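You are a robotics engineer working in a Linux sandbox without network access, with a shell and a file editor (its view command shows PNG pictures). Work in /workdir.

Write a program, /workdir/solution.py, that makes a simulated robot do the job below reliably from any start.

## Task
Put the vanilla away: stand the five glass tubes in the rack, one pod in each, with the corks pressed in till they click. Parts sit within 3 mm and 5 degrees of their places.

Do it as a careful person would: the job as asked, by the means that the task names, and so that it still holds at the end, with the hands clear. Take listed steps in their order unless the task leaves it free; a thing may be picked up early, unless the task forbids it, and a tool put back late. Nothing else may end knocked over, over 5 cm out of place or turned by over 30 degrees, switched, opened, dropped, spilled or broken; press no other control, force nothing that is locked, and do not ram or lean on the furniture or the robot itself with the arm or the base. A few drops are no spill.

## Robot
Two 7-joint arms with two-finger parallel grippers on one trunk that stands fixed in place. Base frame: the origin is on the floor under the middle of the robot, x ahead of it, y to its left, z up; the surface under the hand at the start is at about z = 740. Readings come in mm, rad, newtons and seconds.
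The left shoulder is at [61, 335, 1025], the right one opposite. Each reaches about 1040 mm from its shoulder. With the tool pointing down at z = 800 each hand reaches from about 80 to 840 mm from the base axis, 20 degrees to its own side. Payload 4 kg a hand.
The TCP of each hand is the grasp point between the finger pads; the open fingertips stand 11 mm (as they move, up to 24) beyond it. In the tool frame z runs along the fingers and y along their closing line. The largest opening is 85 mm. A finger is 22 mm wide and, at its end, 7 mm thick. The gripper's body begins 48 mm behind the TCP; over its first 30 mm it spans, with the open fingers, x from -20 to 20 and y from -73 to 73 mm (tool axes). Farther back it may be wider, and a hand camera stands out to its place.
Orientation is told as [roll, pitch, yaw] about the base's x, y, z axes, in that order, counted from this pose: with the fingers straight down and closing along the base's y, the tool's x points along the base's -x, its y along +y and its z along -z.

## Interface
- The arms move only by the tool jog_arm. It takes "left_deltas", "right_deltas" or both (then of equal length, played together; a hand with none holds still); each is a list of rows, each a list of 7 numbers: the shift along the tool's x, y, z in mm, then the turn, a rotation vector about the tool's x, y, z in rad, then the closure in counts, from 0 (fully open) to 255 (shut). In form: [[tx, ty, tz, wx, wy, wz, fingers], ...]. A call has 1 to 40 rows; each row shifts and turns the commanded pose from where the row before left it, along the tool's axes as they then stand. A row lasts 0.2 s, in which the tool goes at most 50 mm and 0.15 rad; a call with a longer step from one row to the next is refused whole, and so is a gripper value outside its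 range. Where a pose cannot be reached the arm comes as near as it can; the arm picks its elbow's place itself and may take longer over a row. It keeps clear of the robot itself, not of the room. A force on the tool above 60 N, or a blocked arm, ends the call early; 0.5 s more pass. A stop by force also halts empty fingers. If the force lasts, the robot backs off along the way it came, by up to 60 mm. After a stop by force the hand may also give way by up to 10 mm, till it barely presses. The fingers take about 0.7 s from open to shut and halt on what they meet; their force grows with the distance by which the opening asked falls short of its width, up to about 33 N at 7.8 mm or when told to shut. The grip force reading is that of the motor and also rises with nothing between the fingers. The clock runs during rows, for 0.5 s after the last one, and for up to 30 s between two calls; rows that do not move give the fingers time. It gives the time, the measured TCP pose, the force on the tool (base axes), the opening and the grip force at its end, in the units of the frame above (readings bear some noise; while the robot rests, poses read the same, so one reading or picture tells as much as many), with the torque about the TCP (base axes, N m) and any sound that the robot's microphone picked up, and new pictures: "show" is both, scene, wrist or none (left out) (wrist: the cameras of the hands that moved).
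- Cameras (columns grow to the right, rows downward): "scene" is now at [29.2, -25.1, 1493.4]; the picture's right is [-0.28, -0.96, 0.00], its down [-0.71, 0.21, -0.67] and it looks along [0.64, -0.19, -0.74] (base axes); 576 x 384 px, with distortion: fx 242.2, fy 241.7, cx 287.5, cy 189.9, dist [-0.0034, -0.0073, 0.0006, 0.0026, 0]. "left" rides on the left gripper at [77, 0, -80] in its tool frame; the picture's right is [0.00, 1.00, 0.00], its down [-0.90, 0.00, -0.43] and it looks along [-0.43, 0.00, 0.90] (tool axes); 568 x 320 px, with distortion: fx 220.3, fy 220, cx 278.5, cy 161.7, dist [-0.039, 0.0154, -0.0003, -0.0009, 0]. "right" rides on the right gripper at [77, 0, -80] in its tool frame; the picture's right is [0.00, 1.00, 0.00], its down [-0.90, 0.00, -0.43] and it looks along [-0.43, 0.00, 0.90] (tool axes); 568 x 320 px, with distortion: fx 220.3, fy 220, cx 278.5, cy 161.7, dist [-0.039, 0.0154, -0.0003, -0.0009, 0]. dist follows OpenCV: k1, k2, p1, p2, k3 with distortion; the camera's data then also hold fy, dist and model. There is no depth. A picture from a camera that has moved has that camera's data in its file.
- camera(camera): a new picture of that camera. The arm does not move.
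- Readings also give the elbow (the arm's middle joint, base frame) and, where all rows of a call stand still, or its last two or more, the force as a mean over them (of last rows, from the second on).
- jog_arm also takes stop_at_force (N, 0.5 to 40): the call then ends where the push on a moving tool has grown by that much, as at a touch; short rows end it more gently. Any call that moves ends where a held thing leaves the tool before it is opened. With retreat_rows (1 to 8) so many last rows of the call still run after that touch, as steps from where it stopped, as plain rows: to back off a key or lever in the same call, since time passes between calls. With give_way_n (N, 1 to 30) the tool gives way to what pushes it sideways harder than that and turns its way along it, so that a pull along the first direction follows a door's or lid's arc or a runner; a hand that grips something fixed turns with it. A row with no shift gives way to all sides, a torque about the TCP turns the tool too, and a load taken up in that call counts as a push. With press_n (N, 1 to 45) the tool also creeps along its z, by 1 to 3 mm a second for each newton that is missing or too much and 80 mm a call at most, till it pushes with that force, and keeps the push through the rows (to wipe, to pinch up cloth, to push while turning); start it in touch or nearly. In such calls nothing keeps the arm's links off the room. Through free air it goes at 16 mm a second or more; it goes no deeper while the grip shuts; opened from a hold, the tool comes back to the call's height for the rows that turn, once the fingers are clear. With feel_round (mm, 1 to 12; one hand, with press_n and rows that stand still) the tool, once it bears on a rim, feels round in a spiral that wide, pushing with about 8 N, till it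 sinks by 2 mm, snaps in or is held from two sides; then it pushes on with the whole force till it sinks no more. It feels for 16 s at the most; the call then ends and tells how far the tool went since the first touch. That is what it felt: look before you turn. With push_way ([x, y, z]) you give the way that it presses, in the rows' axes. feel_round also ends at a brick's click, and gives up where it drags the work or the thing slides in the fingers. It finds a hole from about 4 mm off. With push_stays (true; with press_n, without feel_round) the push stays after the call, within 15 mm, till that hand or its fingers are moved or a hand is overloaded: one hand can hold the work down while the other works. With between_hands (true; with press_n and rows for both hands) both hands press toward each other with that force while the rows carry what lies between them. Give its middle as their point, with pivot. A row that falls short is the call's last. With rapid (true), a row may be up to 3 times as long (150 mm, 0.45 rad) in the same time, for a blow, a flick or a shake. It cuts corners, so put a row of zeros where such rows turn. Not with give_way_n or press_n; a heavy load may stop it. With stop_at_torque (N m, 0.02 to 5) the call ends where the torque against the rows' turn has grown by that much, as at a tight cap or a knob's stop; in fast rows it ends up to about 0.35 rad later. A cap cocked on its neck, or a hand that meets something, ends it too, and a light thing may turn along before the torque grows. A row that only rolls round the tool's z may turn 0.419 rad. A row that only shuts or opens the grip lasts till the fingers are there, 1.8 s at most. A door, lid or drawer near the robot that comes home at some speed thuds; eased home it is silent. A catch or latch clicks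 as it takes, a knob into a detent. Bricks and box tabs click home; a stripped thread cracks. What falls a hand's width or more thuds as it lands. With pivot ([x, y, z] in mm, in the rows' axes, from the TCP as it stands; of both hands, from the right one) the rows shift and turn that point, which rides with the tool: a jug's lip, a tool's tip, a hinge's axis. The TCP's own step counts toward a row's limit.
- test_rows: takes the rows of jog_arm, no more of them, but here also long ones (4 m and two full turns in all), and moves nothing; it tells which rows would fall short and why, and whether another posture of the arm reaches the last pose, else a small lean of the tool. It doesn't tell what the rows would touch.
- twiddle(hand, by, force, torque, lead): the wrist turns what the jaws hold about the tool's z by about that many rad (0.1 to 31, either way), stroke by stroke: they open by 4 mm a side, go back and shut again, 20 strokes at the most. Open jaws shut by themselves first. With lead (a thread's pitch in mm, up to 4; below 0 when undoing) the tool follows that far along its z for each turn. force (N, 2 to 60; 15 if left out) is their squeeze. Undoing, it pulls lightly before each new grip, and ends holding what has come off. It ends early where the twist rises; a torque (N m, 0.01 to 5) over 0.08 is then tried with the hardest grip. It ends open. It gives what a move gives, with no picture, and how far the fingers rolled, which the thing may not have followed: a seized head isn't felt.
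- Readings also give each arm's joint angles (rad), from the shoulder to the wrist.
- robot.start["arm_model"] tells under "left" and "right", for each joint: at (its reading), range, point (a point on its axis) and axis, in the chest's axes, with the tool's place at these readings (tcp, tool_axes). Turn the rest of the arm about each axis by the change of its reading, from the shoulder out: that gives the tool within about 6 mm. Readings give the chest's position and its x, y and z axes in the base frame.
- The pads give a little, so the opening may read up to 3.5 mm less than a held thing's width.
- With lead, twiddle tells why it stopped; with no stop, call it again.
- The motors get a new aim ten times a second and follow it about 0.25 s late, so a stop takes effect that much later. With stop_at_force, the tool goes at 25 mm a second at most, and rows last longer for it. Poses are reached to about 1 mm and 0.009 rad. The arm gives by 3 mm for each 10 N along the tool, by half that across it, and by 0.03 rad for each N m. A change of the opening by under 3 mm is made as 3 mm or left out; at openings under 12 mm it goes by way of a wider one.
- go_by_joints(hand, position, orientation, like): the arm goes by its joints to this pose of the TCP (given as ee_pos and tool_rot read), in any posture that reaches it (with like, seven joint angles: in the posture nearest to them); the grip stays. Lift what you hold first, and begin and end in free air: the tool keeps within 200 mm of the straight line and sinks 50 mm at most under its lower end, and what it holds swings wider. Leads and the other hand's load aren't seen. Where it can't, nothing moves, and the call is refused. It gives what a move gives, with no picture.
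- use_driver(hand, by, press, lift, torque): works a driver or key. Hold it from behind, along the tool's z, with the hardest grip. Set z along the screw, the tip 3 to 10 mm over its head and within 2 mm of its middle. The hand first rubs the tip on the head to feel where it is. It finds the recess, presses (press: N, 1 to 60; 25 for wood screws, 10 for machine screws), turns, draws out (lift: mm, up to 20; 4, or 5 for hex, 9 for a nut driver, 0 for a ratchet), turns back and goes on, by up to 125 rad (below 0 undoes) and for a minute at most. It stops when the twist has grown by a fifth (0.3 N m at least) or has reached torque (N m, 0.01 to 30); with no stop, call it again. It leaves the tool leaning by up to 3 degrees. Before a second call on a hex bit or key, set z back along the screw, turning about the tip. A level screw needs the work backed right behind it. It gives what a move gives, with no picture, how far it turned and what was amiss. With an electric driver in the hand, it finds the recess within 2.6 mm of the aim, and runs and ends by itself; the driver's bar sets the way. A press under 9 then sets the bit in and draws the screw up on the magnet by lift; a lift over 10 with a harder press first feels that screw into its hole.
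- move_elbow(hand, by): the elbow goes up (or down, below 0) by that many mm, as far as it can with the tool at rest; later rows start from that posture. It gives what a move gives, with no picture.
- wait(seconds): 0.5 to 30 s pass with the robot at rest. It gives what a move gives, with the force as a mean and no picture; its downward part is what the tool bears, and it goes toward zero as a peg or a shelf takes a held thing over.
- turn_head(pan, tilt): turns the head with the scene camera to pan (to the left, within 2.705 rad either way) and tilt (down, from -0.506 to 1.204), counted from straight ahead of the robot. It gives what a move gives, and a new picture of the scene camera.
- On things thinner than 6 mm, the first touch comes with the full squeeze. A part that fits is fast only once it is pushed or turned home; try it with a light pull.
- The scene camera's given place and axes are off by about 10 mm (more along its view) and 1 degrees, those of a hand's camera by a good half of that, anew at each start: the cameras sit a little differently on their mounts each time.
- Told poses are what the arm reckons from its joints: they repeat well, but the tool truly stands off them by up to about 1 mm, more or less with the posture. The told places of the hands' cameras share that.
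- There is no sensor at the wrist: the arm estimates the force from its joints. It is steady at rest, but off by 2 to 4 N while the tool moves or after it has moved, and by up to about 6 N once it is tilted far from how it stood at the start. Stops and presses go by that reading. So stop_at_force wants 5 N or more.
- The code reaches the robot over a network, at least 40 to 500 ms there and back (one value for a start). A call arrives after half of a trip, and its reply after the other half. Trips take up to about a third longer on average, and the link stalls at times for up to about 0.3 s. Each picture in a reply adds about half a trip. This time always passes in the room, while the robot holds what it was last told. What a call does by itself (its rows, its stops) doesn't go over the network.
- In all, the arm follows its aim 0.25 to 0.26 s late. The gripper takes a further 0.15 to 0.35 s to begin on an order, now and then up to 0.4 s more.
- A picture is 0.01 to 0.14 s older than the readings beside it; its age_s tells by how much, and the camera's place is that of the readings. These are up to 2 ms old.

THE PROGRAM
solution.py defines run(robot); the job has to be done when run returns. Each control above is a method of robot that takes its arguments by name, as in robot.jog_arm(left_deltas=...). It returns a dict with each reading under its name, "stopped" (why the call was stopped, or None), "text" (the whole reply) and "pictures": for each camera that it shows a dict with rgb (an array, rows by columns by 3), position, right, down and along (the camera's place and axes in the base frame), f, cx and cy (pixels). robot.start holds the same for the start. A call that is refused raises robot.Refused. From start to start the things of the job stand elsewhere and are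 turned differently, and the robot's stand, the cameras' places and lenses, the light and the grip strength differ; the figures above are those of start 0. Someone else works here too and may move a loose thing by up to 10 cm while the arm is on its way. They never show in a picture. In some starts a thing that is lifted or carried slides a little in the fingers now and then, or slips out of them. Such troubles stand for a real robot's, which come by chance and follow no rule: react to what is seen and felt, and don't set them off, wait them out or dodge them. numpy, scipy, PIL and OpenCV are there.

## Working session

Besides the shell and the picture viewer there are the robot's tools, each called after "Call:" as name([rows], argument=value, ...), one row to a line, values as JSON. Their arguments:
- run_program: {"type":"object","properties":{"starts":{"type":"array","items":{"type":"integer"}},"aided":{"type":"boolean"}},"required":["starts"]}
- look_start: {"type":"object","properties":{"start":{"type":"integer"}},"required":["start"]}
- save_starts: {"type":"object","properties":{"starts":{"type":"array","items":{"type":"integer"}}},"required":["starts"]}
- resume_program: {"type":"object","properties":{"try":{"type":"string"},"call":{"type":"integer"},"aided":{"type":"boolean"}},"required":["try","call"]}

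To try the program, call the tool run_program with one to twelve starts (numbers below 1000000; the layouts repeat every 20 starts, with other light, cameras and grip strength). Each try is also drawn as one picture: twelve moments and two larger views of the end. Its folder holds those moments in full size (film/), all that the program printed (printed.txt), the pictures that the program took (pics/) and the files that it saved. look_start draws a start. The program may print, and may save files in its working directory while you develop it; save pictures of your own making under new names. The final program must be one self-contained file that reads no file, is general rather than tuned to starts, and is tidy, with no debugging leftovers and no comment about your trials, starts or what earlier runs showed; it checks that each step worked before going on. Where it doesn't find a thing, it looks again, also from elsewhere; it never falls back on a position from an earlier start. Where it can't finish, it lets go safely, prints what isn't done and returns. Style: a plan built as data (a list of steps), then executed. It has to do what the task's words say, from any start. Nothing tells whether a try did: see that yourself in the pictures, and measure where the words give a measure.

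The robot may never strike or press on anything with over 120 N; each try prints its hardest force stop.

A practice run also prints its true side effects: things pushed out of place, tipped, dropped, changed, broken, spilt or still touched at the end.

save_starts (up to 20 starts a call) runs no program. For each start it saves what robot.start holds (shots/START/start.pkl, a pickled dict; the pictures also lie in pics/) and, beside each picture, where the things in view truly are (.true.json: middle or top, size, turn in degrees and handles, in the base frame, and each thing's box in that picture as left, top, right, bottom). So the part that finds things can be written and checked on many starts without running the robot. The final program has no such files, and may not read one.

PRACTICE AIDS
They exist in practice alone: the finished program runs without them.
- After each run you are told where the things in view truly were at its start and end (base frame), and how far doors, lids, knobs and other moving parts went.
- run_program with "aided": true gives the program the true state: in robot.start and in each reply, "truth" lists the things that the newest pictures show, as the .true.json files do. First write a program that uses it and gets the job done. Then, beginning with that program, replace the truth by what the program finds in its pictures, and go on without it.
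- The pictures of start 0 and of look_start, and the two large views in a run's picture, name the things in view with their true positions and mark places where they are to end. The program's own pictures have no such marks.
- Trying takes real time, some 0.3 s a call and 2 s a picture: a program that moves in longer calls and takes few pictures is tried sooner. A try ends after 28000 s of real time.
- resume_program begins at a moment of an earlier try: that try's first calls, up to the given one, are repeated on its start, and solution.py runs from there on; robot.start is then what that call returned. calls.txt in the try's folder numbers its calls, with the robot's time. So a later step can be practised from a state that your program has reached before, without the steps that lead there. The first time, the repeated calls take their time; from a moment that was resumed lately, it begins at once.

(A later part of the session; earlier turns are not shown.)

```bash
cd /workdir; cat src/f_scene.py src/g_grasp.py
```

```text
# ---------------------------------------------------------------- what is where

FLAT_SPREAD = [3, 3, 0.01, 0.01, 0.01, 2]
TRAYS = ("board", "tray")
# How a part rests, as (tilt from upright, height of its middle over the surface).
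RESTS = {"tube": ((90, 16.5), (90, 12.0)), "pod": ((90, 14.5), (90, 2.5)),
         "cork": ((0, 13.5), (180, 13.5), (90, 13.3), (67, 13.1))}
PLACED_HEIGHT = {"tube": 98.0, "pod": 89.0, "cork": 180.5}
# The least mean support for a thing to count as seen.
SEEN = {"rack": 0.2, "table": 0.1, "tray": 0.15, "board": 0.15, "card": 0.2,
        "tube": 0.25, "pod": 0.25, "cork": 0.14, "held": 0.28, "placed": 0.25, "mount": 0.3}


class Scene:
    """The fixtures, the parts that lie about, and the (kind, hole) of those that are in place."""

    def __init__(self):
        self.fixtures, self.loose, self.placed, self.doubts = {}, [], set(), []

    @property
    def rack(self):
        return self.fixtures["rack"]

    def goal(self, kind, hole):
        return Part.resting(kind, self.rack.hole(hole, PLACED_HEIGHT[kind]), self.rack.normal)

    def standing(self, but=None):
        """The tubes and corks in the rack, except those at one hole."""
        return [self.goal(kind, hole) for kind, hole in sorted(self.placed) if kind != "pod" and hole != but]

    def obstacles(self, but=None):
        return [*self.fixtures.values(), *self.loose, *self.standing(but)]

    def level(self, place):
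        """The height of the surface under a place."""
        trays = [self.fixtures[kind] for kind in TRAYS if kind in self.fixtures]
        return BOARD if any(tray.gap(at_height(place, TABLE + 5)) < 4 for tray in trays) else TABLE

    def open_table(self, rim, kinds, margin):
        """Which cells of the map lie on the table within its rim, and off these fixtures by the margin."""
        allowed = self.fixtures["table"].gap(map_cells(TABLE - 50)) < -rim
        for kind in kinds:
            allowed &= self.fixtures[kind].gap(map_cells(TABLE + 5)) > margin
        return allowed

    def guesses(self, views, kind):
        """The likeliest places of a fixture."""
        allowed, heights = 1.0, (-10, 0, 10) if kind == "rack" else (0,)
        turns = {"rack": range(-50, 51, 2), "table": range(-8, 9), "card": range(-25, 26)}.get(kind, range(-30, 31, 2))
        if kind == "card":
            allowed = (map_cells(TABLE) - self.rack.centre)[..., 0] > 100
        elif kind in TRAYS:
            allowed = self.open_table(45, ("rack", *TRAYS[:TRAYS.index(kind)]), 85)
            allowed = allowed * likeness(kind, top_map(views, BOARD)[1])
        shapes = [Fixture(kind, UP * (TABLE + z), normal) for normal in turns for z in heights]
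        return [replace(guess, centre=at_height(guess.centre, TABLE))
                for _, guess in proposals(views, shapes, 3, 30, allowed)]

    def find_fixture(self, views, kind):
        rivals = self.guesses(views, kind) + ([self.fixtures[kind]] if kind in self.fixtures else [])
        found, support = best_fit(rivals, views, self.standing(), grid((X, 3, 1.5), (Y, 3, 1.5)), FLAT_SPREAD)
        if support < SEEN[kind]:
            raise Setback(f"the {kind} was not found")
        self.fixtures[kind] = found

    def find_parts(self, views, kind, count):
        """The `count` likeliest loose parts of a kind, the surest first."""
        table, allowed = self.fixtures["table"], self.open_table(8 if kind == "cork" else 30, ("rack", "card"), 3)
        if kind == "cork":
            shapes = [Part.resting(kind, UP * (level + 13.5), 0, tilt) for level in (TABLE, BOARD) for tilt in (0, 180)]
            shapes += [Part.resting(kind, UP * (TABLE + 16), az, 80) for az in range(0, 360, 20)]
        else:
            shapes = [Part.resting(kind, UP * (TABLE + z), az, 90) for az in range(0, 360, 4) for z in (25, 9)]
        found = []
        for match, rough in proposals(views, shapes, count + 4, 24 if kind == "cork" else 35, allowed):
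            near = [view for view in views if view.sees(rough.centre[None], [self.rack])[0]]
            near = sorted(near, key=lambda view: -steepness(view.eye, rough.centre))[:3]
            part, support = self.identify(rough, near, 8, math.inf)
            doubts = sum(dist(place[:2], part.centre[:2]) < 15 for place in self.doubts)
            doubts += table.gap(at_height(rough.centre, TABLE - 50)) > -25  # the table's edge can mimic an outline
            found.append((match * support / (1 + doubts), part))
        parts = []
        for _, part in sorted(found, key=lambda entry: -entry[0]):
            if all(dist(part.centre, other.centre) > 1.5 * RADIUS[kind] + 5 for other in parts):
                parts.append(part)
        return parts[:count]

    def take_stock(self, views, in_hand):
        for kind in ("rack", "table", *TRAYS, "card"):
            self.find_fixture(views, kind)
        self.loose = []
        for kind in RESTS:
            count = 5 - sum(placed == kind for placed, _ in self.placed) - in_hand.count(kind)
            self.loose += self.find_parts(views, kind, count) if count else []

    def identify(self, rough, views, reach, bias):
        """How a part rests within `reach` of its rough place, and its mean support.

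        A cork that rests otherwise than thought has to fit better by `bias`.
        """
        kind, way = rough.kind, heading(rough.az)
        level, solids = self.level(rough.centre), [self.rack, *self.standing()]
        if kind == "cork":
            ways = [(az, *rest) for rest in RESTS[kind] for az in (range(0, 360, 20) if rest[0] % 180 else (0,))]
            offsets, spread = grid((X, reach, 1.5), (Y, reach, 1.5)), [3, 3, 1, 0.1, 0.1, 8]
        else:
            ways = [(rough.az + az + flip, *rest) for rest in RESTS[kind] for az in (-2.5, 0, 2.5) for flip in (0, 180)]
            offsets, spread = grid((way, 2 * reach, 2), (np.cross(UP, way), reach, 1.5)), [3, 3, 2, 0.5, 0.5, 3]

        def favour(rival):
            return -bias if kind == "cork" and angle(rival.axis, rough.axis) > 30 else 0.0

        rivals = [Part.resting(kind, at_height(rough.centre, level + height), az, tilt) for az, tilt, height in ways]
        rivals = [rival for rival in rivals if favour(rival) > -math.inf]
        return best_fit(rivals, views, solids, offsets, spread, favour=favour)

    def look_again(self, part, views):
        """A loose part as close views show it; the last of them has to bear it out."""
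        found, support = self.identify(part, views, 9, 5 / len(views))
        if support < SEEN[part.kind]:
            raise Lost(f"the {part.kind} is not where it was seen")
        self.loose[self.loose.index(part)] = found
        self.check(found, views[-1])
        return found

    def check(self, part, view):
        """Make sure that a loose part still lies where it was found."""
        offsets = grid((X, 1.5, 0.75), (Y, 1.5, 0.75))
        if best_fit([part], [view], [self.rack], offsets, [1, 1, 0.3, 0.1, 0.1, 0.5])[1] < 0.75 * SEEN[part.kind]:
            raise Lost(f"the {part.kind} has been moved")

    def follow_rack(self, views, solids):
        """Keep up with the rack where it has been nudged."""
        offsets = grid((X, 4, 1), (Y, 4, 1))
        found, support = best_fit([self.rack], views, [*solids, *self.standing()], offsets, FLAT_SPREAD)
        if support < SEEN["rack"]:
            raise Lost("the rack is not where it was seen")
        self.fixtures["rack"] = self.rack.toward(found, 1.0 if dist(found.centre, self.rack.centre) > 3 else 0.5)

    def in_hand(self, held, pose, views, pivot):
        """How the held part sits in the fingers, where it may have slid or turned."""
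        part, R = held.from_tool(*pose), pose[1]
        rivals = [part.pivoted(pivot, turn(R[:, 1], a)) for a in (-8, -4, 0, 4, 8)]
        offsets = grid((R[:, 0], 9, 1), (R[:, 2], 7, 1))
        spread = [3, 0.5, 3, 0.3, 3, 2 if held.kind == "pod" else 0.3]
        found, support = best_fit(rivals, views, [self.rack], offsets, spread, np.kron(np.eye(2), R.T))
        slid = np.linalg.norm((found.foot - part.foot) * [1, 1, held.kind != "pod"])
        return found.to_tool(*pose) if support > SEEN["held"] and slid > 3 else held

    def shows(self, view, kind, hole):
        """Whether a view from nearby shows a part in its place."""
        goal = self.goal(kind, hole)
        if kind == "pod":
            return darkness(view, goal.centre) > 0.28
        offsets = grid((X, 2, 1), (Y, 2, 1))
        return best_fit([goal], [view], [self.rack], offsets, [2, 2, 2, 1, 1, 0.1])[1] > SEEN["placed"]


# ---------------------------------------------------------------- ways to take and to place a part

GRAB = {"tube": 25.0, "pod": 25.5, "cork": 6.0}
OPENING = {"tube": 35.0, "pod": 22.0, "cork": 39.0}
GRIP_WIDTH = {"tube": (21.0, 27.0), "pod": (3.5, 11.0), "cork": (23.5, 29.0)}
ENTRY = {"tube": RACK_TOP, "pod": MOUTH, "cork": MOUTH}
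HOVER, FINGER_HALF_WIDTH = 22.0, 11.0
# From which side the hand comes to the rack: degrees off its normal, toward the arm's own side.
SWINGS = (45, 55, 35, 65, 20, 75, 0, 90, -20)
# With less bend than this (rad) the wrist is near its singularity and strays from straight lines.
WRIST_BEND = 0.3


@dataclass(eq=False)
class Grasp:
    """A pose to close the fingers in, and the part as they will then hold it, in the tool frame."""
    side: str
    p: np.ndarray
    R: np.ndarray
    held: Part

    def hover(self):
        return within_reach(self.side, self.p + UP * 70, self.R), self.R

    def is_like(self, other, mm, degrees):
        return self.side == other.side and dist(self.p, other.p) < mm and apart(self.R, other.R) < degrees


def pinched(part):
    """A part in the tool frame as the closing pads leave it: centred between them and parallel to them."""
    s = GRAB[part.kind]
    tangent = unit(part.along(s + 1) - part.along(s - 1))
    part = part.pivoted(s, spin(np.cross(tangent, unit(tangent * [1, 0, 1]))))
    return part.shifted([0, -part.along(s)[1], 0, 0, 0, 0])


def upright_tilt(held):
    """The hand's tilt at which the held part stands upright."""
    return math.degrees(math.atan2(held.axis[0], -held.axis[2]))


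def styles(part):
    """The hand's (flip, tilt, bank about the part's axis) for which the pads close across the part."""
    if part.kind != "cork":
        return product((0, 180) if part.kind == "pod" else (0,), (0, -12, 8), (0, 8, -8, 15, -15, 25, -25))
    if part.lying:
        return product((0, 180), (0, -15, 15, -30, 30, 45), (0, 15, -15))
    return product((0,), (12, 25) if part.axis[2] > 0 else (45, -30), range(-180, 180, 30))


def grasps(part, obstacles, like=None):
    """The grasps of a part that are within reach and touch nothing else, the best first."""
    near = [thing for thing in obstacles if thing is not part and thing.gap(part.centre) < 220]
    cloud, rated = hand_cloud(round(OPENING[part.kind])), []
    for flip, tilt, bank in styles(part):
        R = turn(part.axis, bank) @ tool_axes(part.az + flip, tilt)
        taken = replace(part, axis=-part.axis) if part.kind == "pod" and flip else part
        for shallow in (0, 3, 5.5, 8):
            p = taken.along(GRAB[part.kind]) - R[:, 2] * PINCH + UP * shallow
            room = clearance([(p + UP * z, R) for z in (0, 15, 35, 70)], cloud, near)
            if room > 0.4:
                break
        for side in SIDES:
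            grasp = Grasp(side, p, R, pinched(taken.to_tool(p, R)))
            postures = [posture(side, *pose) for pose in ((p, R), (p + UP * 30, R), grasp.hover())]
            if room > 0.4 and all(q is not None for q in postures):
                cost = 1.2 * shallow - min(room, 5) + 0.04 * angle(R[:, 2], -UP) + 0.01 * abs(azimuth(R[:, 0]))
                cost += 2 * (abs(postures[0][5]) < WRIST_BEND) - 0.01 * OUTWARD[side] * p[1]
                cost += 0.03 * abs(upright_tilt(grasp.held)) * (part.kind == "cork")
                if like:
                    cost += 0.03 * apart(like.R, R) + 2 * (side != like.side)
                rated.append((cost, grasp))
    return [grasp for _, grasp in sorted(rated, key=lambda entry: entry[0])]


def depth(held):
    """How far the held part's foot has to go in beyond its entry; a pod goes as far as the fingers let it."""
    if held.kind == "pod":
        return (UP * PINCH - held.foot) @ held.axis - FINGER_HALF_WIDTH
    return ENTRY[held.kind] - PLACED_HEIGHT[held.kind] + HALF_LENGTH[held.kind] - (held.kind == "cork")


def handy(side, poses, cloud, obstacles, margin, bend=0.0):
    """Whether the arm reaches all these poses, and keeps the margin there."""
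    postures = (posture(side, *pose) for pose in poses)
    return all(q is not None and abs(q[5]) >= bend for q in postures) and clearance(poses, cloud, obstacles) > margin


def placing(side, held, scene, hole, swings=SWINGS, like=None):
    """The first handy pose that holds the part upright just over its entry, or None. Axes near `like` come first."""
    tilt, cloud = upright_tilt(held), hand_cloud(round(OPENING[held.kind]))
    if not -70 < tilt < 105:
        return None
    ways = [tool_axes(scene.rack.normal - OUTWARD[side] * swing + 180 * (tilt < -20), tilt) for swing in swings]
    ways = [spin(np.cross(R @ held.axis, UP)) @ R for R in ways]
    familiar = [(0, R) for R in ways if like is not None and apart(R, like) < 9]
    for bend, R in familiar + list(product((WRIST_BEND, 0), ways)):
        p = scene.rack.hole(hole, ENTRY[held.kind] + HOVER) - R @ held.foot
        column = [(p - UP * z, R) for z in (-15, HOVER, HOVER + depth(held) - 7)]
        if handy(side, column, cloud, scene.obstacles(but=hole), 3, bend):
            return p, R
    return None


def resting_place(arm, scene):
    """A pose that sets the held part down on a free spot: a cork as near upright as may be, the others flat."""
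    held, cloud = arm.held, np.vstack([hand_cloud(60), arm.held.cloud()])
    tilt = np.clip(upright_tilt(held), -30, 45) if held.kind == "cork" else upright_tilt(held) - 90
    spots = [at_height(spot, TABLE) for spot in product(range(420, 760, 25), range(-450, 451, 25))]
    for spot in sorted(spots, key=lambda spot: dist(spot[:2], (540, OUTWARD[arm.side] * 130))):
        if scene.fixtures["table"].gap(spot - UP * 50) > -49 or scene.fixtures["tray"].gap(spot) < 40:
            continue
        for az in (0, -45, 45, -90, 90):
            R = tool_axes(az + 180 * (tilt < -20), tilt)
            p = at_height(spot - R @ held.centre, scene.level(spot) - (cloud @ R.T)[:, 2].min())
            raised = [(p + UP * z, R) for z in (26, 60)]
            if posture(arm.side, p, R) is not None and handy(arm.side, raised, cloud, scene.obstacles(), 25):
                return p, R
    raise Setback(f"no free spot for the {held.kind}")
```

```bash
cd /workdir; cat src/h_job.py
```

```text
# ---------------------------------------------------------------- the job

# Where each hand's camera surveys the table from, as (x, y toward the arm's own side).
LOOKOUTS = ((450, 330), (450, 110), (700, 110), (700, 330), (700, 510), (450, 510))
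# How each hand's camera looks at the rack to be calibrated, as (swing, tilt, roll, distance).
CALIBRATION_LOOKS = ((20, 15, 0, 230), (40, 20, 80, 230), (30, 20, -70, 230), (50, 60, 0, 210))
SWING_HEIGHT = 1110.0
PRESS_EDGE, PRESS_TILT, PRESS_LIMIT = np.array([-FINGER_HALF_WIDTH, 0, FINGERTIP]), 25, 40.0


class Job:
    """The two arms, what is known of the table, and the actions that the plan is made of."""

    def __init__(self, robot):
        self.arms = {side: Arm(robot, side) for side in SIDES}
        self.scene, self.stale, self.surveys, self.tries, self.failed_grasps = Scene(), True, 0, 0, []

    def other(self, arm):
        return next(other for other in self.arms.values() if other is not arm)

    def holder(self):
        return next((arm for arm in self.arms.values() if arm.held), None)

    def nearest_first(self, place):
        return sorted(self.arms.values(), key=lambda arm: -OUTWARD[arm.side] * place[1])

    # moving through free air

    def in_the_way(self, arm):
        """What can't make room for this arm: the things on the table, and the other arm if it holds a part."""
        other = self.other(arm)
        return self.scene.obstacles() + (other.limbs() if other.held else [])

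    def way(self, arm, p, R, opening):
        """The lowest sweep to the pose that keeps clear of everything, or None. Near its ends less room will do."""
        obstacles, cloud = self.scene.obstacles() + self.other(arm).limbs(), arm.cloud(opening)
        ends = [(pose[0], clearance([pose], cloud, obstacles) - 1.5) for pose in (arm.aim, (p, R))]
        lowest = (max if self.stale else min)(p[2], arm.aim[0][2])
        for height in np.arange(lowest, max(lowest, 1120) + 21, 20):
            if legs := arm.sweep(p, R, height):
                rise, cross, sink = legs
                margins = [min(22, *(room + 0.2 * dist(place, end) for end, room in ends)) for place, _ in cross]
                if (np.all(clearances(cross, cloud, obstacles) > margins)
                        and min((place + cloud @ axes.T)[:, 2].min() for place, axes in cross) > TABLE + 55
                        and all(clearance(leg, cloud, obstacles) > min(4, room)
                                for leg, (_, room) in zip((rise, sink), ends))):
                    return legs
        return None

    def travel(self, arm, p, R, opening=None):
        """Sweep to the pose; the other hand, if empty, makes room first."""
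        other, opening = self.other(arm), arm.opening if opening is None or arm.held else opening
        if not other.held and (clearance([(p, R), (p - UP * 80, R)], arm.cloud(opening), other.limbs()) < 25
                               or not self.way(arm, p, R, opening)):
            self.park(other)
        self.sweep(arm, p, R, opening)

    def sweep(self, arm, p, R, opening):
        legs = self.way(arm, p, R, opening)
        if legs is None:
            raise Setback(f"no free way for the {arm.side} hand")
        rise, cross, sink = legs
        arm.opening = opening
        arm.follow(rise + cross)
        if arm.is_awkward(*cross[-1], 0.35):
            self.ease(arm, *cross[-1])
        if arm.is_awkward(*cross[-1], 0.6):
            raise Setback(f"the {arm.side} arm does not reach its pose with the elbow up")
        arm.follow(sink)

    def ease(self, arm, p, R):
        """Take a comfortable posture high over the pose, where the hand can swing freely, and come down again."""
        over, goal = (within_reach(arm.side, at_height(place, SWING_HEIGHT), axes) for place, axes in (arm.aim, (p, R)))
        q = posture(arm.side, goal, R)
        if q is None:
            return
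        arm.shift(over - arm.aim[0])
        stages = arm.swing(goal, R, q)
        if clearance([(place - UP * 50, axes) for place, axes, _ in stages], arm.cloud(), self.in_the_way(arm)) > 10:
            for stage in stages:
                arm.by_joints(*stage)
        if arm.is_at(goal, R, 35, 5):
            arm.follow(straight(arm.aim, (p, R), 40.0))

    def park(self, arm):
        p, R = np.array([540.0, OUTWARD[arm.side] * 450, 1000]), tool_axes(0, 15)
        if not arm.is_at(p, R, 20, 10):
            self.sweep(arm, p, R, arm.opening)

    def go_to_one_of(self, arm, poses, opening, margin=15):
        """Travel to the first of the poses that is within reach and free. Tells whether there was one."""
        for p, R in poses:
            if handy(arm.side, [(p, R)], arm.cloud(opening), self.in_the_way(arm), margin):
                self.travel(arm, p, R, opening)
                return True
        return False

    # looking

    def survey(self):
        """Pictures of the whole table from above, each time from somewhat other places."""
        R, views = tool_axes(0, 25), []
        aside = heading(137 * self.surveys) * min(self.surveys, 1) * 30
        self.surveys += 1
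        for arm, (x, y) in product(self.arms.values(), LOOKOUTS):
            eye = np.array([x, OUTWARD[arm.side] * y, 1150 if arm.held else 1085]) + aside
            if self.go_to_one_of(arm, [(within_reach(arm.side, eye - R @ CAMERA_PLACE, R), R)], FULL_OPENING):
                views.append(arm.look())
        return views

    def calibrate(self):
        """Find the rack, learn from it how the hands' cameras sit, and find everything else."""
        self.scene, self.stale = Scene(), True
        views, racks = self.survey(), []
        for arm in self.arms.values():
            own = [view for view in views if view.side == arm.side]
            if not own:
                raise Lost(f"the {arm.side} hand can't look at the table")
            arm.mount = rough_mount(own)
        for view in views:
            view.remount(self.arms[view.side].mount)
        self.scene.find_fixture(views, "rack")
        rough = self.scene.rack
        for arm in self.arms.values():
            out, looks = OUTWARD[arm.side], []
            for swing, tilt, roll, distance in CALIBRATION_LOOKS:
                R = tool_axes(-out * (swing + 5 * self.tries), tilt, out * roll)
                p = rough.hole(2) - R @ (unit([-0.3, 0, 0.95]) * distance + CAMERA_PLACE)
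                if self.go_to_one_of(arm, [(p, R), (p + UP * 30, R)], FULL_OPENING):
                    looks.append(arm.look())
            self.park(arm)
            if len(looks) < 2:
                raise Lost("the rack is out of reach")
            arm.mount, rack, support = calibrate(looks, rough, arm.mount)
            if support < SEEN["mount"]:
                raise Lost(f"the {arm.side} camera does not see the rack clearly")
            racks.append(rack)
            views += looks
        if dist(racks[0].centre, racks[1].centre) > 4:
            raise Lost("the two cameras disagree about the rack")
        for view in views:
            view.remount(self.arms[view.side].mount)
        self.scene.fixtures["rack"] = racks[0].toward(racks[1], 0.5)
        self.scene.take_stock(views, [])
        self.stale = False

    def refresh(self):
        if self.stale:
            self.scene.take_stock(self.survey(), [arm.held.kind for arm in self.arms.values() if arm.held])
            self.stale = False

    def witness(self, arm, hole):
        """A picture of the hole from this arm's side, as a list that is empty where it can't get there."""
        out, rack, poses = OUTWARD[arm.side], self.scene.rack, []
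        for distance, swing in product((185, 230), np.roll((45, 30, 60), -self.tries)):
            az = rack.normal - out * swing
            R = tool_axes(az - out * 5, 40, out * 90)
            poses.append((rack.hole(hole, RACK_TOP + 205) - heading(az) * distance - R @ CAMERA_PLACE, R))
        return [arm.look()] if self.go_to_one_of(arm, poses, 10) else []

    def is_in_place(self, arms, kind, hole):
        """Whether the first of the arms that can look at the hole sees a part in its place there."""
        for arm in arms:
            for view in self.witness(arm, hole):
                return self.scene.shows(view, kind, hole)
        raise Setback(f"hole {hole + 1} can't be looked at")

    # taking

    def choose_grasp(self, part, hole, like=None):
        """The best grasp from which the part can go to its place, else the best at all, else None."""
        options = grasps(part, self.scene.obstacles(), like)
        options.sort(key=lambda grasp: sum(grasp.is_like(failed, 20, 5) for failed in self.failed_grasps))
        direct = (grasp for grasp in options if placing(grasp.side, grasp.held, self.scene, hole))
        return next(direct, options[0] if options else None)

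    def take(self, kind, hole):
        """Pick up a part of this kind; gives the arm that holds it."""
        for part in self.scene.loose:
            if part.kind == kind and (grasp := self.choose_grasp(part, hole)):
                try:
                    return self.close_on(*self.approach(part, grasp, hole))
                except Setback as trouble:
                    self.failed_grasps.append(grasp)
                    if isinstance(trouble, Lost):
                        self.scene.doubts.append(part.centre)
                    raise
        raise Lost(f"no {kind} was found that can be taken")

    def approach(self, part, grasp, hole):
        """Look at the part from aside and from over its grasp, till the grasp stays the same. Gives part and grasp."""
        arm, R, opening = self.arms[grasp.side], grasp.R, OPENING[part.kind]
        first = OUTWARD[arm.side] * (-1) ** self.tries
        asides = [(within_reach(arm.side, part.centre - R @ [-5, way * y, z], R), R)
                  for y, z in ((135, 115), (90, 115), (135, 160), (135, 210)) for way in (-first, first)]
        views = [arm.look()] if self.go_to_one_of(arm, asides, opening, 22) else []
        for _ in range(4):
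            if views:
                part = self.scene.look_again(part, views[:1] + views[1:][-1:])
                hovered, grasp = grasp, self.choose_grasp(part, hole, grasp)
                if grasp is None:
                    raise Lost(f"the {part.kind} can't be taken where it lies")
                if len(views) > 1 and grasp.is_like(hovered, 8, 8):
                    return part, grasp
            self.travel(self.arms[grasp.side], *grasp.hover(), opening)
            views.append(self.arms[grasp.side].look())
        raise Lost(f"the {part.kind} is seen differently at each look")

    def close_on(self, part, grasp):
        arm, kind = self.arms[grasp.side], part.kind
        arm.steer(grasp.p + UP * 28, grasp.R)
        try:
            if arm.feel_down(28) > 4:
                raise Setback(f"something is in the way of the fingers at the {kind}")
            lowest = arm.pose()[0][2] + (0.5 if arm.reply["stopped"] else 0.0)
            arm.steer(at_height(grasp.p, max(grasp.p[2], lowest)), grasp.R)
            self.scene.check(part, arm.look())
            p, R = arm.pose()
            if not GRIP_WIDTH[kind][0] < arm.grip(0) < GRIP_WIDTH[kind][1]:
                arm.grip(OPENING[kind])
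                raise Lost(f"the fingers did not close on a {kind}")
            self.scene.loose.remove(part)
            arm.held = pinched(grasp.held.from_tool(grasp.p, grasp.R).to_tool(p, R))
        finally:
            arm.shift(UP * 50)
        return arm

    # placing

    def line_up(self, arm, hole):
        """Bring the held part over its entry, and see how it sits in the fingers and where the rack stands."""
        swings = np.roll(SWINGS, -(self.tries // 2))
        for looks in range(5):
            pose = placing(arm.side, arm.held, self.scene, hole, swings, arm.aim[1] if looks else None)
            if pose is None:
                return False
            if looks and arm.is_at(*pose, 7, 5):
                arm.steer(*pose)
                return True
            self.travel(arm, *pose)
            views = self.witness(self.other(arm), hole) if abs(upright_tilt(arm.held)) > 35 else []
            views.append(arm.look())
            self.scene.follow_rack(views, arm.limbs())
            arm.held = self.scene.in_hand(arm.held, arm.pose(), views, GRAB[arm.held.kind])
        raise Setback(f"the {arm.held.kind} is seen differently at each look")

    def insert(self, arm):
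        """Lower the held part into its place, let go and draw back."""
        kind, top = arm.held.kind, arm.aim[0]
        beyond = {"tube": 6, "pod": 2, "cork": 4}[kind]
        short = arm.feel_down(HOVER + depth(arm.held) + beyond, 4 if kind == "cork" else 10) - beyond
        sunk = math.inf
        while short > 4 and sunk > 1:
            sunk = arm.push_down(min(20, 4 + round(short / 2)))
            short -= sunk
        if short > 5 and kind != "pod":
            short -= arm.push_down(2, feel_round=5)
        if short > 5:
            arm.shift(top - arm.aim[0])
            raise Setback(f"the {kind} met something {short:.0f} mm above its place")
        arm.held = None
        arm.grip(OPENING[kind] - 4)
        arm.shift(UP * 10 - arm.aim[1][:, 2] * 55)

    def set_down(self, arm):
        p, R = resting_place(arm, self.scene)
        self.travel(arm, within_reach(arm.side, p + UP * 60, R), R)
        arm.steer(p + UP * 25, R)
        arm.feel_down(28, 4)
        part, arm.held = arm.held.from_tool(*arm.pose()), None
        arm.grip(60)
        arm.shift(UP * 70)
        self.scene.loose.insert(0, Part.resting(part.kind, part.centre, azimuth(part.axis), 90 * (part.axis[2] < 0.9)))

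    def put(self, kind, hole):
        """Fetch a part and put it in its place; one that lies awkwardly is first set down another way."""
        arms = self.nearest_first(self.scene.rack.hole(hole))
        if (kind, hole) in self.scene.placed:
            return
        if not (self.tries and not self.holder() and self.is_in_place(arms, kind, hole)):
            self.refresh()
            arm = self.holder() or self.take(kind, hole)
            if not self.line_up(arm, hole):
                self.set_down(arm)
                raise Setback(f"the {kind} had to be set down to be taken anew")
            self.insert(arm)
            self.scene.placed.add((kind, hole))
            if kind != "cork" and not self.is_in_place([self.other(arm), arm], kind, hole):
                self.scene.placed.remove((kind, hole))
                raise Lost(f"the {kind} is not seen in its place")
        self.scene.placed.add((kind, hole))

    def press(self, hole):
        """Press a cork in with the shut fingertips till it clicks."""
        self.put("cork", hole)
        self.refresh()
        top = self.scene.goal("cork", hole).top
        for arm, swing in product(self.nearest_first(top), SWINGS):
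            R = tool_axes(self.scene.rack.normal - OUTWARD[arm.side] * swing, PRESS_TILT)
            p = top + UP * 15 - R @ PRESS_EDGE
            if handy(arm.side, [(p + UP * z, R) for z in (-10, 30)], hand_cloud(0), self.scene.obstacles(), 2):
                break
        else:
            raise Setback(f"cork {hole + 1} is out of reach")
        self.travel(arm, p + UP * 20, R, 0)
        arm.steer(p, R)
        start, idle, arm.heard = arm.aim[0], arm.read("wrist_force")[2], ""
        try:
            if abs(arm.feel_down(23, 4) - 8) > 5:
                self.scene.placed.remove(("cork", hole))
                raise Lost("the cork is not felt where it should be")
            for _ in range(16):
                arm.shift(-UP * 2.5)
                if "snap" in arm.heard or arm.read("wrist_force")[2] - idle > PRESS_LIMIT:
                    break
            if "snap" not in arm.heard:
                raise Setback("the cork did not click")
        finally:
            arm.shift(start + UP * 20 - arm.aim[0])

    def let_go(self):
        if arm := self.holder():
            self.set_down(arm)

    def withdraw(self):
        self.let_go()
        for arm in self.arms.values():
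            self.park(arm)


# ---------------------------------------------------------------- the plan

TRIES = 8


@dataclass
class Step:
    name: str
    action: object
    arguments: tuple = ()
    needs: tuple = ()


def make_plan():
    """Tubes go in toward the left arm's side and pods toward the right arm's, so that the hands pass over nothing."""
    look = Step("find the rack and the parts", Job.calibrate)
    tubes = [Step(f"stand a tube in hole {k + 1}", Job.put, ("tube", k), (look,)) for k in range(5)]
    pods = [Step(f"put a pod in tube {k + 1}", Job.put, ("pod", k), (tubes[k],)) for k in range(5)]
    plan = [look, *tubes, *reversed(pods)]
    for k in range(5):
        cork = Step(f"set a cork in tube {k + 1}", Job.put, ("cork", k), (pods[k],))
        plan += [cork, Step(f"press the cork of tube {k + 1} till it clicks", Job.press, (k,), (cork,))]
    return plan + [Step("take the hands clear", Job.withdraw)]


def attempt(robot, job, step):
    """Try a step till it works or the tries are used up. Tells whether it worked."""
    for job.tries in range(TRIES):
        try:
            step.action(job, *step.arguments)
            return True
        except (Setback, robot.Refused) as trouble:
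            print(f"{step.name}: {trouble}")
            job.stale |= isinstance(trouble, Lost) or job.tries == TRIES // 2
    return False


def run(robot):
    job, plan, done = Job(robot), make_plan(), []
    for step in plan:
        if all(need in done for need in step.needs) and attempt(robot, job, step):
            done.append(step)
        else:
            attempt(robot, job, Step("let go", Job.let_go))
    missing = [step.name for step in plan if step not in done]
    print("Not done: " + "; ".join(missing) if missing else "All five tubes are filled and corked.")
```

```bash
cd /workdir; ls runs | tail -30; d=$(ls -d runs/023*104*); cat $d/printed.txt; ls $d; grep -n -i "joints" $d/calls.txt | cut -c1-200 | head -50; cat dev/spy.py
```

```text
018_start67
019_start67
020_start67
021_start67
022_start80
022_start81
022_start83
022_start84
022_start87
022_start90
022_start92
022_start94
022_start95
022_start97
022_start98
022_start99
023_start100
023_start101
023_start102
023_start103
023_start104
023_start105
023_start106
023_start107
023_start108
023_start109
023_start110
023_start111
024_start100
024_start104
stand a tube in hole 1: the rack is not where it was seen
stand a tube in hole 1: the left arm does not reach its pose with the elbow up
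stand a tube in hole 1: the left arm does not reach its pose with the elbow up
stand a tube in hole 5: the tube is not where it was seen
All five tubes are filled and corked.
calls.txt
film
film.png
pics
printed.txt
solution.py
3:3 8.7 s go_by_joints
4:4 10.5 s go_by_joints
5:5 13.6 s go_by_joints
6:6 14.8 s go_by_joints
13:13 25.0 s go_by_joints
14:14 26.6 s go_by_joints
29:29 42.5 s go_by_joints
35:35 53.5 s go_by_joints
36:36 55.0 s go_by_joints
37:37 58.1 s go_by_joints
38:38 59.4 s go_by_joints
45:45 69.7 s go_by_joints
46:46 71.5 s go_by_joints
61:61 87.3 s go_by_joints
82:82 127.4 s go_by_joints
83:83 129.7 s go_by_joints
84:84 132.0 s go_by_joints
85:85 134.2 s go_by_joints
86:86 136.6 s go_by_joints
101:101 163.2 s go_by_joints
102:102 165.2 s go_by_joints
138:138 244.9 s go_by_joints
151:151 267.6 s go_by_joints
152:152 269.2 s go_by_joints
167:167 285.7 s go_by_joints
298:298 487.9 s go_by_joints
299:299 490.1 s go_by_joints
305:305 500.7 s go_by_joints
306:306 504.2 s go_by_joints
307:307 506.2 s go_by_joints
314:314 520.1 s go_by_joints
315:315 522.4 s go_by_joints
330:330 538.2 s go_by_joints
340:340 551.5 s go_by_joints
341:341 553.7 s go_by_joints
356:356 571.2 s go_by_joints
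377:377 631.5 s go_by_joints
378:378 635.0 s go_by_joints
379:379 636.7 s go_by_joints
413:413 688.0 s go_by_joints
414:414 690.5 s go_by_joints
415:415 692.7 s go_by_joints
416:416 695.0 s go_by_joints
417:417 697.6 s go_by_joints
447:447 739.9 s go_by_joints
448:448 741.9 s go_by_joints
608:608 951.3 s go_by_joints
609:609 953.4 s go_by_joints
720:720 1110.0 s go_by_joints
721:721 1112.1 s go_by_joints


# ================= development only: logs against the truth, saves pictures
import pickle, time, traceback
KIND = {'glass tube': 'tube', 'whole vanilla pod': 'pod', 'cork stopper': 'cork', 'tube rack': 'rack'}
np.set_printoptions(suppress=True, precision=1, linewidth=200)
class Spy:
    def __init__(s, robot):
        s.r, s.start, s.Refused = robot, robot.start, robot.Refused; s.n = 0; s.last = dict(robot.start); s.tags = []; s.truth = None; s.job = None
        s.f = open('log.txt', 'w'); s.step = ''
    def log(s, *a):
        print(*a, file=s.f, flush=True)
    def __getattr__(s, name):
        def call(**kw):
            try: rep = getattr(s.r, name)(**kw)
            except s.Refused as e: s.log('REFUSED', name, e, kw if name == 'go_by_joints' else ''); s.n += 1; raise
            s.n += 1
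            s.last.update({k: v for k, v in rep.items() if k != 'pictures'})
            side = kw.get('hand') or kw.get('camera') or ('left' if 'left_deltas' in kw else 'right')
            tag = s.tags[-1] if s.tags else ''
            if name == 'camera':
                pic = dict(rep['pictures'][side]); pic['png'] = cv2.imencode('.png', pic.pop('rgb'))[1]; s.truth = rep.get('truth')
                J = s.job; flat = lambda t: None if t is None else dict(vars(t))
                state = dict(mount=J.arms[side].mount, fixtures={k: flat(v) for k, v in J.scene.fixtures.items()}, loose=[flat(p) for p in J.scene.loose], placed=set(J.scene.placed), held={h: flat(a.held) for h, a in J.arms.items()}, step=s.step)
                pickle.dump(dict(pic=pic, cam=side, tag=tag, truth=s.truth, state=state, readings={k: v for k, v in s.last.items() if k not in ('text', 'truth', 'arm_model')}), open(f'v{s.n:04d}_{tag}_{side}.pkl', 'wb'))
                s.log(f'  {s.n} PIC {tag} {side}')
            else:
                s.log(' ', s.n, rep['time_s'], name[:3], side[0], tag, len(kw.get(side + '_deltas', [])), rep[side + '_ee_pos'], 'w', rep[side + '_width'], 'F', rep[side + '_wrist_force'], np.round(rep[side + '_joint angles'], 2).tolist(), (rep['stopped'] or '')[:60], ('HEARD ' + str(rep['heard'])) if rep.get('heard') else '')
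                if rep.get('heard') and rep['heard'] != 'snap': print('   heard', rep['heard'], 'at call', s.n, s.step, tag)
            return rep
        return call
    def err(s, thing):
        T = [t for t in s.truth or [] if KIND.get(t['name']) == thing.kind]
        if not T: return ''
        t = min(T, key=lambda t: dist(t['centre'], thing.centre)); c = np.array(t['centre']); c[2] = np.mean(t['foot_top_z'])
        if thing.kind == 'rack': return f"err {(thing.centre - c)[:2]} {thing.normal - t['yaw'] - 90:.1f}"
        a = math.radians(t['tilt']); ax = heading(t['yaw'] + 90) * math.sin(a) + UP * math.cos(a); e = angle(ax, thing.axis)
        if thing.kind == 'pod' and e > 90: ax, e = -ax, 180 - e
        return f"err {thing.centre - c} {e:.1f}deg foot {thing.centre - c - (thing.axis - ax) * HALF_LENGTH[thing.kind]} (tilt {t['tilt']})"
SPY = None
def tagged(cls, name, tag=None, after=None):
    f = getattr(cls, name)
    def g(self, *a, **k):
        if tag: SPY.tags.append(tag)
        try: r = f(self, *a, **k)
        finally:
            if tag: SPY.tags.pop()
        if after: after(self, r, *a)
        return r
    setattr(cls, name, g)
for _n in ('survey', 'calibrate', 'witness', 'is_in_place', 'take', 'close_on', 'line_up', 'insert', 'set_down', 'press', 'park', 'ease'): tagged(Job, _n, _n.replace('_', ''))
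tagged(Scene, 'take_stock', after=lambda sc, r, *a: [SPY.log('STOCK', P.kind, P.centre, round(getattr(P, 'normal', None) or 0, 1)) for P in [*sc.fixtures.values(), *sc.loose]])
tagged(Scene, 'follow_rack', after=lambda sc, r, *a: SPY.log('RACK', SPY.err(sc.rack)))
tagged(Scene, 'in_hand', after=lambda sc, r, held, pose, *a: SPY.log('HELD', held.kind, 'kept' if r is held else 'ADOPTED', 'prior', SPY.err(held.from_tool(*pose))))
tagged(Arm, 'feel_down', after=lambda arm, r, drop, *a: SPY.log('FEEL', SPY.tags[-1], arm.held.kind if arm.held else '', f'drop {drop:.1f} left {r:.1f}'))
tagged(Arm, 'push_down', after=lambda arm, r, rows: SPY.log('PUSH', arm.held.kind, rows, f'sank {r:.1f}'))
_bf, _cal, _dk, _attempt, _run = best_fit, calibrate, darkness, attempt, run
def best_fit(*a, **k):
    r = _bf(*a, **k); import sys; fr = sys._getframe(1); who = fr.f_code.co_name
    if who == 'identify': who = fr.f_back.f_code.co_name
    SPY.log('FIT', who, r[0].kind, f'{r[1]:.2f}', r[0].centre, '' if isinstance(r[0], Fixture) else f'tilt {angle(r[0].axis, UP):.0f}', SPY.err(r[0]) if who != 'find_parts' else '')
    return r
def calibrate(*a):
    r = _cal(*a); SPY.log('CAL', r[0].round(2).tolist(), f'{r[2]:.2f}', SPY.err(r[1]), len(a[0])); return r
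def darkness(*a):
    r = _dk(*a); SPY.log('DARK', f'{r:.2f}', SPY.err(Part.resting('pod', a[1]))); return r
def attempt(robot, job, step):
    SPY.job = job; SPY.step = step.name; SPY.log('STEP', step.name, 'cpu %.0f' % time.process_time())
    act = step.action
    def action(*a):
        try: return act(*a)
        except Exception as e:
            SPY.log('TROUBLE', type(e).__name__, e); print('   [call %d]' % SPY.n, end=' '); raise
    return _attempt(robot, job, replace(step, action=action))
def run(robot):
    global SPY
    SPY = Spy(robot)
    try: _run(SPY)
    except Exception: traceback.print_exc(); SPY.log(traceback.format_exc())
    print('calls', SPY.n, 'time', SPY.last['time_s'], 'cpu %.0f' % time.process_time())
```

```bash
cd /workdir; cat /tmp/v33.py; cat tools/ed.py; cat tools/dry.py | head -150
```

```text
# rack place in each picture of an unaided run (nominal mount, rough)
exec(open('/workdir/tools/lib.py').read())
run=sys.argv[1]; old=Fixture('rack',np.array([*map(float,sys.argv[2:4]),740]),float(sys.argv[4])); new=Fixture('rack',np.array([*map(float,sys.argv[5:7]),740]),float(sys.argv[7]))
def view(f,m):
    j=json.load(open(f[:-3]+'json')); j['rgb']=cv2.imread(f)[...,::-1].copy(); A=np.array([j['right'],j['down'],j['along']]).T
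    U,_,Vt=np.linalg.svd(A); R=U@Vt@np.linalg.inv(CAMERA_AXES); p=np.array(j['position'])-R@CAMERA_PLACE
    return View(j,'left' if 'left' in f else 'right',(p,R),85 if m is None else 35,np.zeros(6) if m is None else m)
F=[f for f in sorted(glob.glob(f'/workdir/runs/{run}/pics/*t.png')) if '000_' not in f]
M={s:rough_mount([view(f,None) for f in F[:12] if s in f]) for s in SIDES}
for f in F[:int(sys.argv[8])]:
    v=view(f,M['left' if 'left' in f else 'right']); s=f[-13:]+' tcp %s'%v.pose[0].round()
    for r in (old,new):
        g,sup=best_fit([r],[v],[],grid((X,12,1.5),(Y,12,1.5)),FLAT_SPREAD); s+=' | %.2f %s %.1f'%(sup,g.centre[:2].round(),g.normal)
    print(s)
def sub(f,a,b):
    f='/workdir/'+f; s=open(f).read(); assert s.count(a)==1,(f,a,s.count(a)); open(f,'w').write(s.replace(a,b))
def between(f,a,b,new):
    f='/workdir/'+f; s=open(f).read(); i=s.index(a); j=s.index(b,i+1) if b else len(s); open(f,'w').write(s[:i]+new+s[j:])
# kinematic dry run of the job with the vision replaced by the truth
import sys,os,warnings; warnings.simplefilter('ignore')
exec(open('/workdir/tools/lib.py').read())
import fake
def main(n):
    F=fake.Fake(n); d=dict(truth=F.T)
    def parts(): 
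        out=[]
        for P in true_parts(d):
            Q=tp(P)
            if Q.kind=='cork' and Q.axis[2]>.99: Q=Part.resting('cork',Q.centre)
            out.append(Q)
        return out
    rack=true_rack(d); P0=parts()
    def mid(kind):
        Q=[P for P in P0 if P.kind==kind]; return at_height(np.mean([P.centre for P in Q],0),TABLE),Q[0].az
    c,a=mid('pod'); fx=dict(rack=rack,table=Fixture('table',np.array([min(450,min(P.centre[0] for P in P0)-15)+350,0,TABLE]),0),tray=Fixture('tray',*mid('tube')),board=Fixture('board',c-heading(a)*41,a),card=Fixture('card',rack.centre+X*215,0))
    Arm.look=lambda s: 1
    Scene.guesses=lambda s,v,k:[rack]
    globals()['calibrate']=lambda l,r,m:(np.zeros(6),rack,.5); globals()['rough_mount']=lambda v:np.zeros(6); Scene.find_fixture=lambda s,v,k:s.fixtures.update(rack=rack)
    def ts(s,v,h): s.fixtures.update(fx); s.loose=[P for P in parts() if P.centre[2]<790]
    Scene.take_stock=ts
    Scene.look_again=lambda s,p,v:p
    Scene.check=Scene.follow_rack=lambda s,*a:None
    Scene.in_hand=lambda s,h,*a:h
    Scene.shows=lambda *a:True
    class V: 
        def __init__(s,side): s.side=side
        def remount(s,m): pass
    Arm.look=lambda s: V(s.side)
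    fd=FD; lg=[]
    def feel(s,drop,step=8):
        if drop==23: s.heard='snap'; fd(s,15); return 8
        if s.held:
            r=fd(s,drop-4); q=s.read('joint angles'); lg.append(f"{s.held.kind[0]}{s.side[0]} t{upright_tilt(s.held):.0f} sw{-OUTWARD[s.side]*(azimuth(s.aim[1][:,2])-rack.normal):.0f} q6={q[5]:.1f}"); return r
        r=fd(s,drop); lg.append(f"[{azimuth(s.aim[1][:,0]):.0f},{angle(s.aim[1][:,2],-UP):.0f},{s.read('joint angles')[5]:.1f}]"); return r
    Arm.feel_down=feel
    gj=F.go_by_joints; cnt=[0]
    def g(**k): cnt[0]+=1; return gj(**k)
    F.go_by_joints=g
    ja=F.jog_arm
    def j(**k):
        h='left' if 'left_deltas' in k else 'right'
        if k[h+'_deltas'][-1][6]==255 and h not in F.held and F.cmd[h][0][2]>850: k[h+'_deltas'][-1][6]=254
        return ja(**k)
    F.jog_arm=j
    t=time.time(); run(F); print(n,'sim %.0f'%F.t,'cpu %.0f'%(time.time()-t),'joints',cnt[0],' '.join(lg))
FD=Arm.feel_down
for n in map(int,sys.argv[1:]): main(n)
```

```bash
cd /workdir; grep -l "slipped" runs/*/log.txt | while read f; do echo == $f; grep -B3 "TROUBLE.*slipped" $f | cut -c1-190; done | tail -50; grep -h "slipped" runs/*/printed.txt | sed 's/.*: the/the/' | sort | uniq -c
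```

```text
== runs/012_start43/log.txt
FIT check cork 0.35 [ 639.5 -510.   753.9] tilt 0 err [-0.5  0.   0.4] 0.0deg foot [-0.5  0.   0.4] (tilt 0)
  476 902.4 jog r closeon 1 [636.8, -510.1, 773.8] w 26.9 F [1.9, 1.7, 0.7] [-0.8, 1.09, -0.92, 1.46, 1.02, 0.87, -0.37]  
  477 903.9 jog r closeon 2 [636.1, -510.0, 824.6] w 0.0 F [1.3, 0.4, 0.8] [-0.82, 1.02, -0.97, 1.44, 0.94, 0.95, -0.32] stopped in row 2 (right hand): the held thing left the tool; 
TROUBLE Lost the cork slipped out of the right hand
== runs/015_start61/log.txt
  377 692.0 jog r closeon 1 [554.6, -479.7, 773.5] w 26.8 F [1.1, -0.6, 0.6] [-0.64, 0.8, -0.46, 1.81, 0.61, 0.46, -0.21]  
  378 693.2 jog r closeon 2 [554.6, -480.4, 823.9] w 26.8 F [2.8, 0.9, 0.7] [-0.7, 0.72, -0.57, 1.78, 0.56, 0.59, -0.16]  
  379 696.3 jog r lineup 11 [574.8, -112.3, 960.7] w 0.0 F [1.3, -0.8, 0.8] [-0.12, 0.7, -0.87, 1.41, 0.55, 1.1, 0.04] stopped in row 11 (right hand): the held thing left the tool HEARD thud
TROUBLE Lost the cork slipped out of the right hand
--
  584 1056.9 jog r closeon 2 [605.8, -484.3, 823.7] w 26.8 F [2.1, -0.5, 1.1] [-0.7, 0.83, -0.67, 1.59, 0.67, 0.73, -0.22]  
  585 1059.7 jog l park 9 [540.0, 450.4, 998.7] w 0.0 F [0.9, -0.9, -0.8] [-1.09, 0.69, -1.36, 1.65, 0.79, 1.13, -0.4]  
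  586 1063.3 jog r lineup 18 [575.2, -137.9, 1003.1] w 0.0 F [2.1, -0.6, 0.5] [-0.08, 0.67, -0.9, 1.31, 0.64, 1.31, -0.18] stopped in row 13 (right hand): the held thing left the tool HEARD 
TROUBLE Lost the cork slipped out of the right hand
      3 the cork slipped out of the right hand
```

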